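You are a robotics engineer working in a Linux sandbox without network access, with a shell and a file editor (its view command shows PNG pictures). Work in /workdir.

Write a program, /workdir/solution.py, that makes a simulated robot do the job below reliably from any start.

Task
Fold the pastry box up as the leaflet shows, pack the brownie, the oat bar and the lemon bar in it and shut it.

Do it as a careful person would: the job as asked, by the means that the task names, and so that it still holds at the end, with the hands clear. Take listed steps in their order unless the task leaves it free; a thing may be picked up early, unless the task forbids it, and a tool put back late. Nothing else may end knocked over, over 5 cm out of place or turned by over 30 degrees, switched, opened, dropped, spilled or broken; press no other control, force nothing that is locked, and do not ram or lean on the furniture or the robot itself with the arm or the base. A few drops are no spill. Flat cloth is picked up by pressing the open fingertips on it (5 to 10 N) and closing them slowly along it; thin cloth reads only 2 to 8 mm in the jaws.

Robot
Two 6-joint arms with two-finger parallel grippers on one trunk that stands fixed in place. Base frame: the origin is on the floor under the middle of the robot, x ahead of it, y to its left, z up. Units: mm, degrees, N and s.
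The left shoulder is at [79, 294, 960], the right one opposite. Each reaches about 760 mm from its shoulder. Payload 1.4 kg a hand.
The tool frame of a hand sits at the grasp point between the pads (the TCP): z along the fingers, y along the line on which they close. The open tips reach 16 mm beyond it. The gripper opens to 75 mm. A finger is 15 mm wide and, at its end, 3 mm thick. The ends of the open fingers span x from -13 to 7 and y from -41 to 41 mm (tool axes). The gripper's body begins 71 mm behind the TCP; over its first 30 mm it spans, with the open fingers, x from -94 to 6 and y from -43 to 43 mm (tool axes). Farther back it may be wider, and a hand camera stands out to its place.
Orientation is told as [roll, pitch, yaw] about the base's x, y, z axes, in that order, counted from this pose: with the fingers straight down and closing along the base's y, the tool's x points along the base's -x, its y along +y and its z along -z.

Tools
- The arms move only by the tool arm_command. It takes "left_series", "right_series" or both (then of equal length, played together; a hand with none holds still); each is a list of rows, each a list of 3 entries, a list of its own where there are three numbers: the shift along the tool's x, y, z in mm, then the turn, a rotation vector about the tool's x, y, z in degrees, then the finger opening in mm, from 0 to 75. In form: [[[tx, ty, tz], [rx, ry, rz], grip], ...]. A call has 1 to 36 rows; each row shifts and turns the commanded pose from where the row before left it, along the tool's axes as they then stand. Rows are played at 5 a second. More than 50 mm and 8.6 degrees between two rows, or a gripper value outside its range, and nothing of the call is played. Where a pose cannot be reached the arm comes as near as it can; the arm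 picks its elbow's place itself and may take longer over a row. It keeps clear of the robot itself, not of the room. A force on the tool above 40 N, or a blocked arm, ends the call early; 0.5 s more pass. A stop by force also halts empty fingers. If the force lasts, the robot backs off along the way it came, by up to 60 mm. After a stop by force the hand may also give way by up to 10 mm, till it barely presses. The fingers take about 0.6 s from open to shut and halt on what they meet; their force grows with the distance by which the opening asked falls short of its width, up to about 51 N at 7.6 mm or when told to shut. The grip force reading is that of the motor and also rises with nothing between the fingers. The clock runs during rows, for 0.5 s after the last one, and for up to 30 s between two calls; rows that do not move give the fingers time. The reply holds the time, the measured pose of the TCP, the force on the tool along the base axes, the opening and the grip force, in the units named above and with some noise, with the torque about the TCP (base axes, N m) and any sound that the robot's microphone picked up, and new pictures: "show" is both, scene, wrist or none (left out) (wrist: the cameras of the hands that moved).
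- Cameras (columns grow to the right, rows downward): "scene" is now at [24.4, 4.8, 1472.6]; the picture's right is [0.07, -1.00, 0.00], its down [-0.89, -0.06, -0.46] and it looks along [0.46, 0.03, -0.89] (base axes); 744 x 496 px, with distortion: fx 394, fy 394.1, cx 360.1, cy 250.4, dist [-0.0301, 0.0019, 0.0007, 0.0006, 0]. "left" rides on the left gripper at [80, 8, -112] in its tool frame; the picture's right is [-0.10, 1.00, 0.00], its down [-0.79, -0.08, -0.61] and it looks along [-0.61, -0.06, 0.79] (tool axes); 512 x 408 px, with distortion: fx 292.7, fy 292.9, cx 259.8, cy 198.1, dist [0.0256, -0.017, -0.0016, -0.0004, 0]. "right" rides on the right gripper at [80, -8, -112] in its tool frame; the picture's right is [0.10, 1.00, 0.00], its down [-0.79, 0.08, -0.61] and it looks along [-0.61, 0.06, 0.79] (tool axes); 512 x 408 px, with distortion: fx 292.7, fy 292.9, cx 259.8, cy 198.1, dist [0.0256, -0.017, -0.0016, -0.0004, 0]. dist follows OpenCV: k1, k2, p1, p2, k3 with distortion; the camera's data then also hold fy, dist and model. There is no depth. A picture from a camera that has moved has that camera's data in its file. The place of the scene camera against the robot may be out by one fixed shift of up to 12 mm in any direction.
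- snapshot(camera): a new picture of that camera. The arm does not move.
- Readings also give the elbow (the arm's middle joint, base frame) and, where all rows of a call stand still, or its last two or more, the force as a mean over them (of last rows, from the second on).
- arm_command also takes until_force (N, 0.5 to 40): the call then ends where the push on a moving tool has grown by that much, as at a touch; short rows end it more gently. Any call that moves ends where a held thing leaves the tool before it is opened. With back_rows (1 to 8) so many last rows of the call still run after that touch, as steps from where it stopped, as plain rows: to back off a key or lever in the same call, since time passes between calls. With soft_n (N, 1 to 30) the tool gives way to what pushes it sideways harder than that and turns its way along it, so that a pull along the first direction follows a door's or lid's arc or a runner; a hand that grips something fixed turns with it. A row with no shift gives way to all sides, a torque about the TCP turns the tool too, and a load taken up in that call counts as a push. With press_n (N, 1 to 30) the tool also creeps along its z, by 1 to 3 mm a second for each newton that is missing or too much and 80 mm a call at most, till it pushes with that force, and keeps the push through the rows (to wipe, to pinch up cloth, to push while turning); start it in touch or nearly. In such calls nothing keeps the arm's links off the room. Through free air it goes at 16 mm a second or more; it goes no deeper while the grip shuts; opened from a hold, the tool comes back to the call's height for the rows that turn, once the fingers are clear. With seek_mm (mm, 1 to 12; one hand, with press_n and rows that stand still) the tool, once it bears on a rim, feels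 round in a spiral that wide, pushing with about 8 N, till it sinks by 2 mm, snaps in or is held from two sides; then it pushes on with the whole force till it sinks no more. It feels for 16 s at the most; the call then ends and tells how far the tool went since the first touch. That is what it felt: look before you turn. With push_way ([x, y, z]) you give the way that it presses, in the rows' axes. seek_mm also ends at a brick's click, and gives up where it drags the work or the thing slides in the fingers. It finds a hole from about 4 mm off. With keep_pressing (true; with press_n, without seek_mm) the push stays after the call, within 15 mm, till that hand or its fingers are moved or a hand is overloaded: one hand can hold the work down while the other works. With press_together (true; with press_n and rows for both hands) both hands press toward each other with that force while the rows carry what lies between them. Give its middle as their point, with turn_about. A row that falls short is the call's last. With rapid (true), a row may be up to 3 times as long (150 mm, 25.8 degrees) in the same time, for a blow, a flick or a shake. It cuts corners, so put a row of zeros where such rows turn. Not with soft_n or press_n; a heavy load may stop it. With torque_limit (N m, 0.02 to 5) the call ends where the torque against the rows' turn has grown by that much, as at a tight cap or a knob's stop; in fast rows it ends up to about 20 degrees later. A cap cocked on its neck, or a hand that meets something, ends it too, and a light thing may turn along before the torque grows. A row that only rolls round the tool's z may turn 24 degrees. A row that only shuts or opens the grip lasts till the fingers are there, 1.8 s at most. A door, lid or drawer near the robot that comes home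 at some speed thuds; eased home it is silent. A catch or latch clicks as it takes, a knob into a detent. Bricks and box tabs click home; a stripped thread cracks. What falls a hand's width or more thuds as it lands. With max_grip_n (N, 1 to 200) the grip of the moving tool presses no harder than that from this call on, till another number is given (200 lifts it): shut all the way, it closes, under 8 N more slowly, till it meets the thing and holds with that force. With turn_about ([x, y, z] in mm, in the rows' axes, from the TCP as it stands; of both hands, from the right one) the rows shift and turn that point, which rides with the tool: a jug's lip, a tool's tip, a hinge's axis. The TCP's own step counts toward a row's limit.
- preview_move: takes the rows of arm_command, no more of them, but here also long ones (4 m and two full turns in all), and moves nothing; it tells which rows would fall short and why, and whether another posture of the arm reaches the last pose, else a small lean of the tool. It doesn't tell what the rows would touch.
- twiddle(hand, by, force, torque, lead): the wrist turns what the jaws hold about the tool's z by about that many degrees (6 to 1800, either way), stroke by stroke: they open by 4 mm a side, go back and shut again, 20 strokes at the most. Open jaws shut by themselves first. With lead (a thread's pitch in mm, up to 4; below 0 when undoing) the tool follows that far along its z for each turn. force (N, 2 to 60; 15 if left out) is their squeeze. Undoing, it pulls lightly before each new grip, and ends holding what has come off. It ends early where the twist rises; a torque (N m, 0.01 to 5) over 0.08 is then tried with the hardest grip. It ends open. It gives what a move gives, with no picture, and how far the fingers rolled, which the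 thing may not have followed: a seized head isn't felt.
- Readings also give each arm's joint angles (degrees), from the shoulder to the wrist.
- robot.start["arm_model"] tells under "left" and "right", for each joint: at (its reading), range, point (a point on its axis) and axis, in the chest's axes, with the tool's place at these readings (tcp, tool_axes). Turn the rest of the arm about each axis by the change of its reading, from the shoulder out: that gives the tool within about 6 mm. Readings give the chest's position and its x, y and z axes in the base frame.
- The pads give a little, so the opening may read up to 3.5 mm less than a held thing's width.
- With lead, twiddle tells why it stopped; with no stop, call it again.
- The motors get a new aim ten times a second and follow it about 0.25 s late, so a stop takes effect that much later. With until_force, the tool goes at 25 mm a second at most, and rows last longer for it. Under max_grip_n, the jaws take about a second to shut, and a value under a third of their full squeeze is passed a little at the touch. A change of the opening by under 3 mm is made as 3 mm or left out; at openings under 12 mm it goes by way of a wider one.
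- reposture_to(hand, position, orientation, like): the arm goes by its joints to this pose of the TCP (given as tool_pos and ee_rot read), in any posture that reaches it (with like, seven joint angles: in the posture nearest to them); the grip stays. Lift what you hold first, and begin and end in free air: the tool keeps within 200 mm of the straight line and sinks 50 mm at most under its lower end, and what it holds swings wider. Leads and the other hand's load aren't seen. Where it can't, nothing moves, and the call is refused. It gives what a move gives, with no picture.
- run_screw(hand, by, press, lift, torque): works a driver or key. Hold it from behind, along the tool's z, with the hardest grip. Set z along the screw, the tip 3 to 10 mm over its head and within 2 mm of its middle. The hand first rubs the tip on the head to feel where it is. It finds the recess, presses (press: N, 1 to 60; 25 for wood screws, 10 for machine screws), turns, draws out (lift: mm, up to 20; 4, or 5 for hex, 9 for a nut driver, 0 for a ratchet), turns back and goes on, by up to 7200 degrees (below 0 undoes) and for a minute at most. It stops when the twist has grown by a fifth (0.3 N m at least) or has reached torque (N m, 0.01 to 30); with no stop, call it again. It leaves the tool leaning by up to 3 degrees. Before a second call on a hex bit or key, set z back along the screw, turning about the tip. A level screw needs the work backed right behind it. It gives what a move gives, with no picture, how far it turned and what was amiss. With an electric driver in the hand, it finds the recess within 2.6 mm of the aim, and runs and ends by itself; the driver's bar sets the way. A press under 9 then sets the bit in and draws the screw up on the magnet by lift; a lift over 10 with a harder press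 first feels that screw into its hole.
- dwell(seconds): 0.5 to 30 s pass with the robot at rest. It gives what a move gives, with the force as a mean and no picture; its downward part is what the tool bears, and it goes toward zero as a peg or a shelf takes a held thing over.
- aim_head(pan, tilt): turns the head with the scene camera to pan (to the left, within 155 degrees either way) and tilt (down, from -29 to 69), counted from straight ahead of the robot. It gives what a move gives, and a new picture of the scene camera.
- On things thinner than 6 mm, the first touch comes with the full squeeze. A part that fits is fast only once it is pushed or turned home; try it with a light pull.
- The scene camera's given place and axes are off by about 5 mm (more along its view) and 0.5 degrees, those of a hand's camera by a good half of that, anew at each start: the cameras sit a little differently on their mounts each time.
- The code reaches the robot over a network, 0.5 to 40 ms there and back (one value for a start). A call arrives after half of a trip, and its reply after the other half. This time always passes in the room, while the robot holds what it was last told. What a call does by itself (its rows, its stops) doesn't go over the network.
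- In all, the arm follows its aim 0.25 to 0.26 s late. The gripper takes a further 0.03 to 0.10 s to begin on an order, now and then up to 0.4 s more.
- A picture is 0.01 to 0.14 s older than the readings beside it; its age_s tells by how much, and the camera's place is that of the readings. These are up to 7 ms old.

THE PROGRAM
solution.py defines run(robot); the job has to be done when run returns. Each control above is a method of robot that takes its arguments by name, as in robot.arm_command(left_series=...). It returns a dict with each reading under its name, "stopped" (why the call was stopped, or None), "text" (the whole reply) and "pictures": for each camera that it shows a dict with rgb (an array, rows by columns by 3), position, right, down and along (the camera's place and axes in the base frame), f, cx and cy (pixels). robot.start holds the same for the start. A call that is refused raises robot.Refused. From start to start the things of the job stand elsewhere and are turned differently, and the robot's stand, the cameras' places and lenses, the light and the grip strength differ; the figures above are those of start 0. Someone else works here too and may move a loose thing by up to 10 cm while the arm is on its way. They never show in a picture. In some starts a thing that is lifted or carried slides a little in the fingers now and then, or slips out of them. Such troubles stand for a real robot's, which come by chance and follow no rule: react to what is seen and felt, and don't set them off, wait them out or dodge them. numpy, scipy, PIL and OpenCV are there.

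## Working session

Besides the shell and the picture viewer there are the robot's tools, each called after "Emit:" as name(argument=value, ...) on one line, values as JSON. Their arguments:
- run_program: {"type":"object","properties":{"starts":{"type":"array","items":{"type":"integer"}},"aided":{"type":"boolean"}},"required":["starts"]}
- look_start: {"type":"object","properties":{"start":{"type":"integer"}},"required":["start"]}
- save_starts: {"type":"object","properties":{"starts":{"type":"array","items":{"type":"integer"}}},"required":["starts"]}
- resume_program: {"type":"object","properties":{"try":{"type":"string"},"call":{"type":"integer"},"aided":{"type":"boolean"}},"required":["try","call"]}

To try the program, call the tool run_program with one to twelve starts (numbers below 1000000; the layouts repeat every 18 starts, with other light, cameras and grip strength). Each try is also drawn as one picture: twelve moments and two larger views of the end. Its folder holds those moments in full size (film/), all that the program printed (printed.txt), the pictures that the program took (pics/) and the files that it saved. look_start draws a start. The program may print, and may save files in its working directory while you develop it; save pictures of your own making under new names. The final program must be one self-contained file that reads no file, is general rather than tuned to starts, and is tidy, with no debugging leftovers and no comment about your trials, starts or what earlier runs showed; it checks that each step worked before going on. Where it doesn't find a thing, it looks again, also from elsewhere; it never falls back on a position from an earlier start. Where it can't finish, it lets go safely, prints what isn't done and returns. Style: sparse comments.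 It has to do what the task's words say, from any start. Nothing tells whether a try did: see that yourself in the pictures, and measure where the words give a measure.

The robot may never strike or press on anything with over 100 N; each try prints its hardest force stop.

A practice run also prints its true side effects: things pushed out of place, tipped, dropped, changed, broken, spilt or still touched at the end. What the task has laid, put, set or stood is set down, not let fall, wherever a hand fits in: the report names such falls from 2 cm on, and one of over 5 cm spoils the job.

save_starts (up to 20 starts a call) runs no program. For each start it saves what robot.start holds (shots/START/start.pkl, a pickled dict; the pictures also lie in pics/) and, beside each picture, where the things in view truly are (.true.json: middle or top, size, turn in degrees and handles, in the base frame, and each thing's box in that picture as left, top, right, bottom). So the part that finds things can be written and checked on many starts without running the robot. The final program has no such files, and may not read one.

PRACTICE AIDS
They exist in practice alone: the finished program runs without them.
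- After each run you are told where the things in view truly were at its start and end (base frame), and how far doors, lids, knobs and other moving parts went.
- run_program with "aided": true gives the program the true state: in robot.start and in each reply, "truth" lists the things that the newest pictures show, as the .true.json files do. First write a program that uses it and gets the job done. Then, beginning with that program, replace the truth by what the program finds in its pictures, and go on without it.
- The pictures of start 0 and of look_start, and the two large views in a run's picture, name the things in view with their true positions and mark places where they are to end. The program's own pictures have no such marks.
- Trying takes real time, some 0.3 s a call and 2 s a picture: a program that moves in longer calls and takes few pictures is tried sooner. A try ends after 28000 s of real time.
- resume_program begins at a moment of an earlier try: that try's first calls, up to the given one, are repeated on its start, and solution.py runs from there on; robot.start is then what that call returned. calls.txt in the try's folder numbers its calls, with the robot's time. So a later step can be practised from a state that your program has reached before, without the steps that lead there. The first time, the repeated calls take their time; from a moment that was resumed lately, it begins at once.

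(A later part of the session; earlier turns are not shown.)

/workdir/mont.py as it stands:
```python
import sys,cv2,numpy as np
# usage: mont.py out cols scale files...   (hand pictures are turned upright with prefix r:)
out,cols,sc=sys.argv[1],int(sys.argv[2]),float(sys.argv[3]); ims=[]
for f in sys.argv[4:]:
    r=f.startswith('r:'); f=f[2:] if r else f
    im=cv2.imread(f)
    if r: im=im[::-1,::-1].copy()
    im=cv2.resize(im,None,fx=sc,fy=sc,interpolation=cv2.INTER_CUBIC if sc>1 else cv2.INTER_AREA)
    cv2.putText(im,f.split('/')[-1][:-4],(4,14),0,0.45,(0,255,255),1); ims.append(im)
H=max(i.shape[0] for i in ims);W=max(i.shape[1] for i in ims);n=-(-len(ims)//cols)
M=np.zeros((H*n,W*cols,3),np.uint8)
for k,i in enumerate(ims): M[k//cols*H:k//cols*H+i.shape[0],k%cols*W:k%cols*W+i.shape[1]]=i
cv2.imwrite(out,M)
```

```bash
cd /workdir && cat > z.py <<'E'
import cv2,numpy as np,sys
P='runs/122_start1013/pics/'
ims=[]
for n in ('1201','1203','1210','1220','1222','1223'):
    im=cv2.imread(P+n+'_scene.png')[150:350,250:450]
    im=cv2.resize(im,None,fx=3,fy=3,interpolation=cv2.INTER_CUBIC); cv2.putText(im,n,(4,14),0,0.5,(0,255,255),1); ims.append(im)
cv2.imwrite('v/a.png',np.vstack([np.hstack(ims[:3]),np.hstack(ims[3:])]))
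E
python3 z.py; cat src/i_plan.py
```

```text
# ---------------------------------------------------------------- choosing how and where to work

def jaws(inner, lean, opening, flip, skew=0):
    """In a crease's frame: a hand across it with the inner fingertip at inner, leaning in over the base."""
    return frame(inner) @ turn(X, lean) @ move(0, opening / 2, 0) @ attitude(90 + 90 * flip) @ turn(Y, skew) @ frame(-TIP)


def inner_tip(opening, flip):
    return TIP + vec(0, flip * (opening / 2 + 1.5), 0)


def by_faces(x, y, way, flip, skew=0):
    """In a panel's frame: a hand that holds it by its faces, the fingers pointing that way."""
    return move(x, y, 0) @ turn(Z, way) @ turn(Y, 90) @ turn(Z, 90 * flip) @ turn(Y, skew) @ frame(-TIP)


def ramp(force, rows, more=0):
    return np.minimum(np.arange(1, rows + more + 1) / rows, 1)[:, None] * force


FRONT = turn(Z, 180)
SLANTS = np.array([(0, 0), (0, 50), (0, -50), (15, 0), (15, 45), (15, -45), (30, 0), (42, 0)], float)


def finger_on(side, P, slant):
    """Shut fingers with their toe on P; slant holds their pitch and how far the hand is swung off the arm's line."""
    return tip_at(P, heading(side, P) + slant[..., 1], slant[..., 0], point=TOE)


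class Step:
    """Something that one hand does to the box, while a helper may hold it.

    Each option has a cost and a few telling poses in the box frame; shape gives the box's angles at these.
    Doing it gives the angles that have to be looked at afterwards; guesses are other ways in which it may have come out.
    """
    helper, bearing, guesses = None, vec(0, 0, 0), ()

    def sketch(self, options, cost, poses, openings, shape, touch):
        self.options, self.cost, self.poses, self.openings = options, np.ravel(cost), poses, np.array(openings, float)
        self.shape, self.touch = shape, touch

    def review(self, angles):
        """Whether the angles that were seen afterwards will do; marks what was in the way as not yet folded."""
        return True

    def swept(self):
        """Points that the raised card passes through."""
        size = self.poses.shape[:2]
        P = np.vstack([surface({name: np.broadcast_to(angle, size)[i, k] for name, angle in self.shape.items()}, 36)
                       for i in (0, -1) for k in range(size[1])])
        return np.unique(P[P[:, 2] > 15].round(), axis=0)


class Finger:
    """A helper that holds the box down with a fingertip on one of the spots; a late one hovers until it is told to press."""
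    opening, touch, option = 0, (), None

    def __init__(self, angles, x, y, late=False):
        self.shape, self.spots, self.late = dict(angles), bare(angles, lattice(x, y, CARD)), late
        self.cost = (norm(self.spots - self.spots[0])[:, None] / 40 + SLANTS[:, 0] / 15).ravel()

    def poses(self, side, boxes):
        return back_off(finger_on(side, apply(boxes, self.spots)[:, :, None], SLANTS).reshape(len(boxes), -1, 1, 4, 4), (25, 0))

    def take(self, job, side, option):
        self.option = option
        if self.late:
            job.fly(side, self.poses(side, job.box[None])[0, option, 0], 0)
        else:
            self.press(job, side)

    def press(self, job, side):
        job.press(side, self.poses(side, job.box[None])[0, self.option, 1], 18)
        job.follow()

    def leave(self, job, side):
        job.go(side, up(vec(2, 8)) @ job.pose(side))
        job.withdraw(side, 22)


class WallGrip:
    """A helper that holds the locked tray by its front wall."""
    opening, touch = 16, ('front', 'top', 'inner', 'near front ear', 'far front ear')
    options = combinations((0, 35, -35), (1, -1), (0, 15, -15, 30, -30))
    cost = abs(options[:, 0]) / 15 + abs(options[:, 2]) / 6

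    def __init__(self, shape):
        along, flip, skew = self.options.T
        self.shape, self.grips = shape, FRONT @ jaws(vec(along, 88.7, 28), 0, 9.5, flip, skew)

    def poses(self, side, boxes):
        return boxes[:, None, None] @ tipped(self.shape.get('tilt', 0)) @ self.grips[:, None]

    def hover(self, boxes):
        return boxes[..., None, :, :] @ back_off(self.grips, 45)

    def take(self, job, side, option):
        T = job.box @ self.grips[option]
        job.approach(side, T, 30, 45)
        job.go(side, T, [0] * 4, max_grip_n=200)
        job.busy[side] = join(T)
        job.note('wall', job.opening(side))
        if not 6 < job.opening(side) < 13:
            raise Failed('missed the front wall')

    def leave(self, job, side):
        job.set_grip(side, 26)
        job.withdraw(side, 45)
        job.angles = {**job.angles, 'grips': job.angles['grips'] + 1}


class Planner(Carrier):
    """Picks hands, options and the box's place for the steps, and moves the box there."""
    doing = None

    def rate(self, step, boxes, breadth=1):
        """For each place of the box: the margin of the best choice, its cost, hand and option, and the helper's option."""
        each, choices, places = np.arange(len(boxes)), [], boxes[:, None, None]
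        P = apply(boxes, step.swept)
        room = np.min([CHEST.distance(P).min(-1) - 4, self.room_gap(P, 0) - 8, self.inland(apply(boxes, step.bearing)) - 15], 0)
        for side, costs in zip(SIDE, step.cost + self.whim((2, len(step.cost)))):
            margins = self.margin(side, places @ step.poses, step.openings, places, step.shape, step.touch).min(-1)
            margins = np.minimum(margins, room.clip(None, ROOMY)[:, None])
            for option in np.argsort(costs - margins - 50 * (margins > 0))[:, :breadth if step.helper else 1].T:
                margin, cost, hold = margins[each, option], costs[option], np.zeros(len(boxes), int)
                live = margin > 0
                if step.helper and live.any():
                    busy = self.hands[side].spheres(boxes[live, None] @ step.poses[option[live]], step.openings)
                    gap, hold[live] = self.rate_helper(OTHER[side], step.helper, boxes[live], busy)
                    margin[live], cost[live] = np.minimum(margin[live], gap), cost[live] + step.helper.cost[hold[live]]
                choices.append((margin, cost, np.full(len(boxes), side), option, hold))
        best = np.argmax([margin - cost + 50 * (margin > 0) for margin, cost, *_ in choices], 0)
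        return [np.array(column)[best, each] for column in zip(*choices)]

    def rate_helper(self, side, helper, boxes, busy):
        """For each box, the margin of the helper's best option while the other arm takes up the busy spheres, and that option."""
        T = helper.poses(side, boxes)
        margin = self.margin(side, T, helper.opening, boxes[:, None, None], helper.shape, helper.touch).min(-1)
        if isinstance(helper, WallGrip):
            margin = np.minimum(margin, self.arm_margin(side, helper.hover(boxes)) + 3)
        i, j = np.nonzero(margin > 0)
        S, spare = self.hands[side].spheres(T[i, j], helper.opening), ARMS_APART - 7 * np.clip(self.setbacks - 1, 0, 2)
        for k in range(busy.shape[1]):
            margin[i, j] = np.minimum(margin[i, j], arm_gap(S[:, min(k, S.shape[1] - 1)], busy[i, k]) - spare)
        best = (np.minimum(margin, ROOMY) - helper.cost - self.whim(len(helper.cost)) + 50 * (margin > 0)).argmax(1)
        return margin[np.arange(len(boxes)), best], best

    def can(self, step, least=1):
        return self.rate(step, self.box[None], 3)[0][0] > least

    def box_margin(self, boxes):
        """How well the box keeps on the table and clear of the other things."""
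        P = apply(boxes, surface(self.angles))
        inland = self.inland(apply(boxes, vec(0, (0, 80), 0))).min(-1)
        return np.min([self.room_gap(P, 0) - 8, self.cake_gap(P, 0) - 10, CHEST.distance(P).min(-1) - 12, inland - 35], 0)

    @contextlib.contextmanager
    def without_cakes(self):
        cakes, self.cakes = self.cakes, {}
        try:
            yield cakes
        finally:
            self.cakes = cakes

    def best_place(self, steps, shun):
        """The place for the box that suits the first step and as many of the next as may be, far from the cakes to shun."""
        rng = np.random.default_rng(1 + self.setbacks)
        boxes = join(self.box, on_table(*rng.uniform((230, -200, -25), (560, 260, 85), (6000, 3)).T))
        with self.without_cakes() as cakes:
            least = np.minimum(self.box_margin(boxes) + 8, ROOMY)
            P = apply(boxes, surface(self.angles, 60))
            liking = rng.uniform(0, 4, len(boxes)) + 6 * (np.arange(len(boxes)) == 0)
            liking -= (apart(self.box, boxes) * vec(1, 4)[:, None]).sum(0) / 150
            liking -= sum(3 * (cake_block(name, T).distance(P).min(-1) < 30) for name, T in cakes.items())
            liking += sum(norm(origin(boxes) - origin(cakes[name])) / 5 for name in shun) - 99 * bool(shun) * (np.arange(len(boxes)) == 0)
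            passed = 0
            for step in steps:
                order = np.argsort(-least - liking)[:(least > (8 if passed else 2)).sum()]
                margins = np.zeros(0)
                while len(margins) < len(order) and (margins > 15).sum() < (40 if step.helper else 300):
                    margins = np.r_[margins, self.rate(step, boxes[order[len(margins):len(margins) + 60]])[0]]
                if not (margins > (8 if passed else 3)).any():
                    break
                order, passed = order[:len(margins)], passed + 1
                boxes, least, liking = boxes[order], np.minimum(least[order], margins), liking[order]
        self.note('place', passed, len(steps), least.max(), (least > 8).sum(), boxes[(least + liking).argmax()])
        if not passed:
            raise Failed(f'found no place to fold the {steps[0].name}')
        return boxes[(least + liking).argmax()]

    def box_way(self, goal):
        """Poses for the box on its way to the goal, 5 mm apart."""
        def travel(d):
            return norm(d * (1, 1, 4))

        start = vec(*origin(self.box)[:2], yaw_of(self.box))
        end = vec(*origin(goal)[:2], start[2] + wrap(yaw_of(goal) - start[2]))
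        way, margins = self.find_way(start, end, lambda x: self.box_margin(on_table(*np.moveaxis(x, -1, 0))), travel, vec(40, 40, 10), least=-14)
        return join(self.box, on_table(*self.paced(way, margins, travel, 5).T))

    def elbow_room(self, step, box):
        """Points that the arms come low over when they do a step with the box there."""
        with self.without_cakes():
            _, _, (side,), (option,), (hold,) = self.rate(step, box[None], 3)
        S = self.hands[side].spheres(box @ step.poses[option], step.openings)
        if step.helper:
            S = np.vstack([S, self.hands[OTHER[side]].spheres(step.helper.poses(OTHER[side], box[None])[0, hold], step.helper.opening)])
        rims = S[..., None, :] + RADII[:, None, None] * vec((1, -1, 0, 0), (0, 0, 1, -1), 0)
        return footprint(rims[S[..., 2] - RADII < TABLE + 40])

    def clear_way(self, goal, reserved, cramped):
        """Parks the cakes that lie on the box's way and, if it is cramped, at the reserved points."""
        def in_way(name):
            block = cake_block(name, self.cakes[name])
            gaps = block.distance(way * (1, 1, 0) + TABLE * Z).min(-1)
            return gaps[0] < 18 or gaps.min() < min(14, gaps[-1] - 3) or cramped and block.distance(reserved).min(initial=99) < 15

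        with self.without_cakes():
            way = apply(self.box_way(goal)[::-4], surface(self.angles, 36))
        for _ in range(8):
            name = next(filter(in_way, self.nearest_first()), None)
            if name is None:
                return
            if not self.park(name, np.vstack([reserved, footprint(way)])):
                raise Failed(f'cannot reach the {name}')

    def slide(self, goal):
        """Drags the blank toward the goal with a fingertip of each hand, as far as they reach."""
        boxes = self.box_way(goal)[:45]
        flat = bare(self.angles, lattice((-125, -60, 0, 60, 125), (-190, -125, -60, 0, 60, 125, 190, 250, 310), CARD))
        while len(boxes) > 1:
            rows = np.linspace(0, len(boxes) - 1, 6)
            keys, lagging = boxes[rows.astype(int)], boxes[(0.7 * rows).astype(int)]  # the fingertips slip a little
            picks = []
            for side in SIDE:
                hand, P = self.hands[side], np.swapaxes(apply(keys, flat), 0, 1)[:, None]
                T = finger_on(side, P, SLANTS[:, None])
                pushing = hand.leaning(T, 12 * unit(np.gradient(P, axis=2) + 1e-9) - 13 * Z, TOE)
                margins = [self.margin(side, T, 0, at, self.angles) for at in (keys, lagging)] + [self.inland(apply(T, TOE)) - 10]
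                margin = np.minimum(np.min(margins + [self.arm_margin(side, pushing) + 4], 0).min(-1),
                                    self.margin(side, back_off(T[:, :, 0], 25), 0, self.box, self.angles, tips=True) - 5)
                margin = margin.clip(None, 22) - SLANTS[:, 0] / 12
                spot = np.flatnonzero(margin.max(1) > 2)
                slant = margin[spot].argmax(1)
                picks.append((flat[spot], SLANTS[slant], margin[spot, slant], hand.spheres(T[spot, slant], 0)))
            (a, _, room_a, arm_a), (b, _, room_b, arm_b) = picks
            if len(a) and len(b):
                room = np.minimum(np.minimum(room_a[:, None], room_b), arm_gap(arm_a[:, None], arm_b).min(-1) - ARMS_APART)
                score = room + np.minimum(norm(a[:, None] - b), 300) / 15 - 100 * (room < 2) + self.whim(room.shape)
                if score.max() > 0:
                    break
            boxes = boxes[:len(boxes) * 2 // 3]
        else:
            raise Failed('found no hold to slide the box by')
        paths = {}
        for side, (spots, slants, _, _), i in zip(SIDE, picks, np.unravel_index(score.argmax(), score.shape)):
            paths[side] = finger_on(side, apply(boxes, spots[i]), slants[i])
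        self.note('slide', len(boxes), boxes[-1], room.flat[score.argmax()])
        for side in SIDE:
            self.stand_aside(side, avoid=self.hands[OTHER[side]].spheres(paths[OTHER[side]][:1], 0))
        for side in SIDE:
            self.press(side, paths[side][0], 13)
        self.make_sure('right')
        self.box = boxes[-1]
        self.rub(paths)
        for side in SIDE:
            self.withdraw(side, 30)
        self.observe({name: 4 for name in SIDES if self.angles.get(name, 0) > 60})

    def rub(self, paths):
        """Takes pressing fingertips along their paths, pushing on as hard as it takes for them to keep up."""
        ways = {side: unit(np.gradient(apply(path, TOE), axis=0) + 1e-9) for side, path in paths.items()}
        push, last = dict.fromkeys(SIDE, 6.0), len(paths['left']) - 1
        for rows in np.array_split(np.arange(last + 1), last // 6 + 1) + [[last] * 3] * 4:
            for side in SIDE:
                borne = self.reading[side + '_ft_force'][2]
                paths[side] = up(0.15 * (borne - np.clip(borne, 11, 19))) @ paths[side]
            self.play({side: self.hands[side].leaning(paths[side][rows], push[side] * ways[side][rows] - 13 * Z, TOE) for side in SIDE})
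            lags = {side: (apply(paths[side][rows[-1]], TOE) - apply(self.pose(side), TOE)) @ ways[side][rows[-1]] for side in SIDE}
            push = {side: np.clip(push[side] + 0.22 * lags[side], 0, 14) for side in SIDE}
            if rows[-1] == last and max(lags.values()) < 2.5 or max(lags.values()) > 40:
                break
        self.note('rubbed', push, lags)
        ends = {side: move(*(apply(self.pose(side), TOE) - apply(path[rows[-1]], TOE))[:2] * (lags[side] > 8), 0) @ path[rows[-1]]
                for side, path in paths.items()}
        self.play({side: join(self.hands[side].leaning(T, -4 * Z, TOE), up(vec(0, 6)) @ T) for side, T in ends.items()})

    def drag(self, goal):
        """Drags the locked tray toward the goal by its front wall, as far as one hand reaches."""
        boxes, grip, best = self.box_way(goal), WallGrip(self.angles), []
        for side in SIDE:
            margin = self.margin(side, grip.poses(side, boxes)[:, :, 0], 16, boxes[:, None], self.angles, grip.touch)
            least = np.minimum(np.minimum.accumulate(margin), self.arm_margin(side, grip.hover(self.box)) + 3)
            count = (least > 3).sum(0)
            score = 5 * count + np.minimum(least[count - 1, np.arange(len(count))], 15) - grip.cost
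            best.append((score.max(), side, score.argmax(), count[score.argmax()]))
        _, side, option, count = max(best)
        if count < 2:
            raise Failed('found no hold to drag the box by')
        path = boxes[:count] @ grip.grips[option]
        self.note('drag', side, count, len(boxes), boxes[count - 1])
        self.stand_aside(OTHER[side], avoid=self.hands[side].spheres(path[::4], 16))
        grip.take(self, side, option)
        self.box, self.busy[side] = boxes[count - 1], None
        self.go(side, join(path, path[-1]))
        grip.leave(self, side)
        self.observe()

    def approach(self, side, T, opening, distance=30, check=True):
        """Flies a hand to a place behind T, makes sure that the box is still there, and goes in along the fingers."""
        self.fly(side, back_off(T, distance), opening)
        if check:
            self.make_sure(side)
            self.take_aim(side)
        self.busy[side] = None
        self.go(side, back_off(T, [d for d in (70, 55, 42, 30, 20, 13, 8, 4, 1.5, 0) if d < distance]))

    def press(self, side, T, force):
        self.approach(side, T, 0, 25, check=False)
        self.go(side, T, force=ramp(-force * Z, 5, 1), point=TOE)
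        if apply(self.pose(side), TOE)[2] > apply(T, TOE)[2] + 7:
            raise Failed('the fingertip met something on its way down')

    def place_for(self, steps, shun=()):
        """Moves the box until the first step can be done, and as many of the next as may be."""
        goal, before = self.best_place(steps, shun), np.inf
        for _ in range(8):
            distance, angle = apart(self.box, goal)
            stuck, before = distance + 4 * angle > before - 4, distance + 4 * angle
            there = distance < 20 and angle < 6 or stuck
            if there and self.calibrated_at is not None and max(apart(self.box, self.calibrated_at) * vec(1, 3)) > 80:
                self.calibrated_at = None
                with contextlib.suppress(Failed):
                    self.calibrate(5, 0)
            if there and self.can(steps[0]):
                return
            with self.without_cakes():
                cramped = there and self.can(steps[0])
            if cramped:
                goal, before = self.box, np.inf
            elif stuck:
                break
            self.clear_way(goal, self.elbow_room(steps[0], goal), cramped)
            if not cramped:
                (self.drag if locked(self.angles) else self.slide)(goal)
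        raise Failed('could not move the box into reach')

    def perform(self, step):
        _, _, (side,), (option,), (hold,) = self.rate(step, self.box[None], 3)
        self.note(type(step).__name__, step.name, side, step.options[option], self.rate(step, self.box[None], 3)[0][0])
        other, self.doing = OTHER[side], step
        if step.helper:
            self.stand_aside(side, avoid=self.hands[other].spheres(step.helper.poses(other, self.box[None])[0, hold], 0))
            step.helper.take(self, other, hold)
        else:
            self.stand_aside(other, avoid=self.hands[side].spheres(self.box @ step.poses[option], step.openings))
        loose = step.do(self, side, *step.options[option])
        views = [self.look(side)]
        if other in self.busy:
            step.helper.leave(self, other)
        self.observe(loose, views, step.guesses)
        self.doing = None
        if not step.review(self.angles):
            raise Failed(f'the {step.name} did not stay')
```

View /workdir/v/a.png

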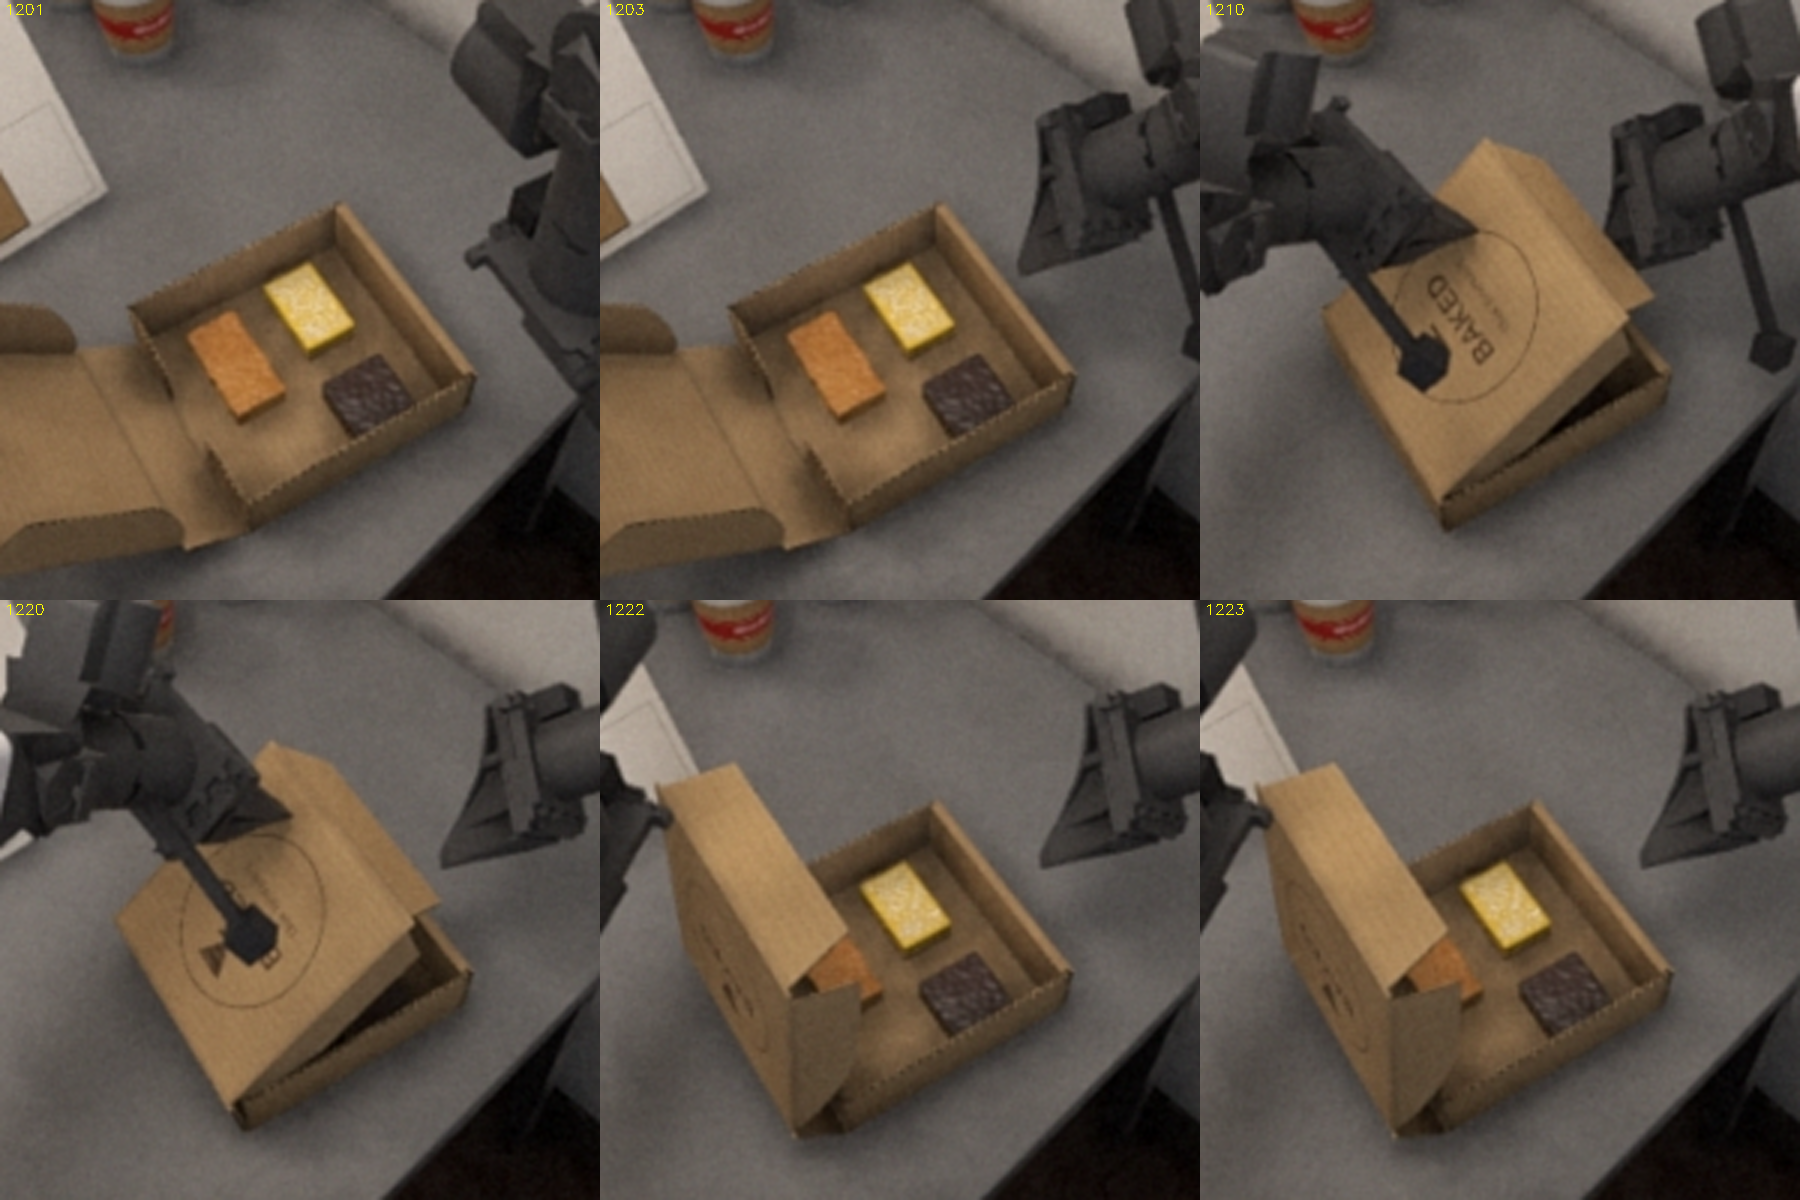

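```bash
cd /workdir && P=runs/122_start1015/pics; ls $P | grep png | sort -n | awk -F_ '$1>=1895 && $1<=2005' | tr '\n' ' '; python3 mont.py v/a.png 4 0.6 $(ls $P | grep png | sort -n | awk -F_ -v p=$P '$1>=1899 && $1<=2001 {print p"/"$0}' | head -24)
```

```text
1899_scene.png 1901_scene.png 1903_scene.png 1904_right.png 1909_right.png 1911_scene.png 1915_scene.png 1917_scene.png 1918_left.png 1926_left.png 1932_scene.png 1934_scene.png 1935_right.png 1945_scene.png 1949_scene.png 1951_scene.png 1952_left.png 1960_left.png 1966_scene.png 1968_scene.png 1969_right.png 1978_scene.png 1980_scene.png 1981_right.png 1993_left.png 1999_scene.png 2001_scene.png 2004_scene.png 2005_right.png 
```

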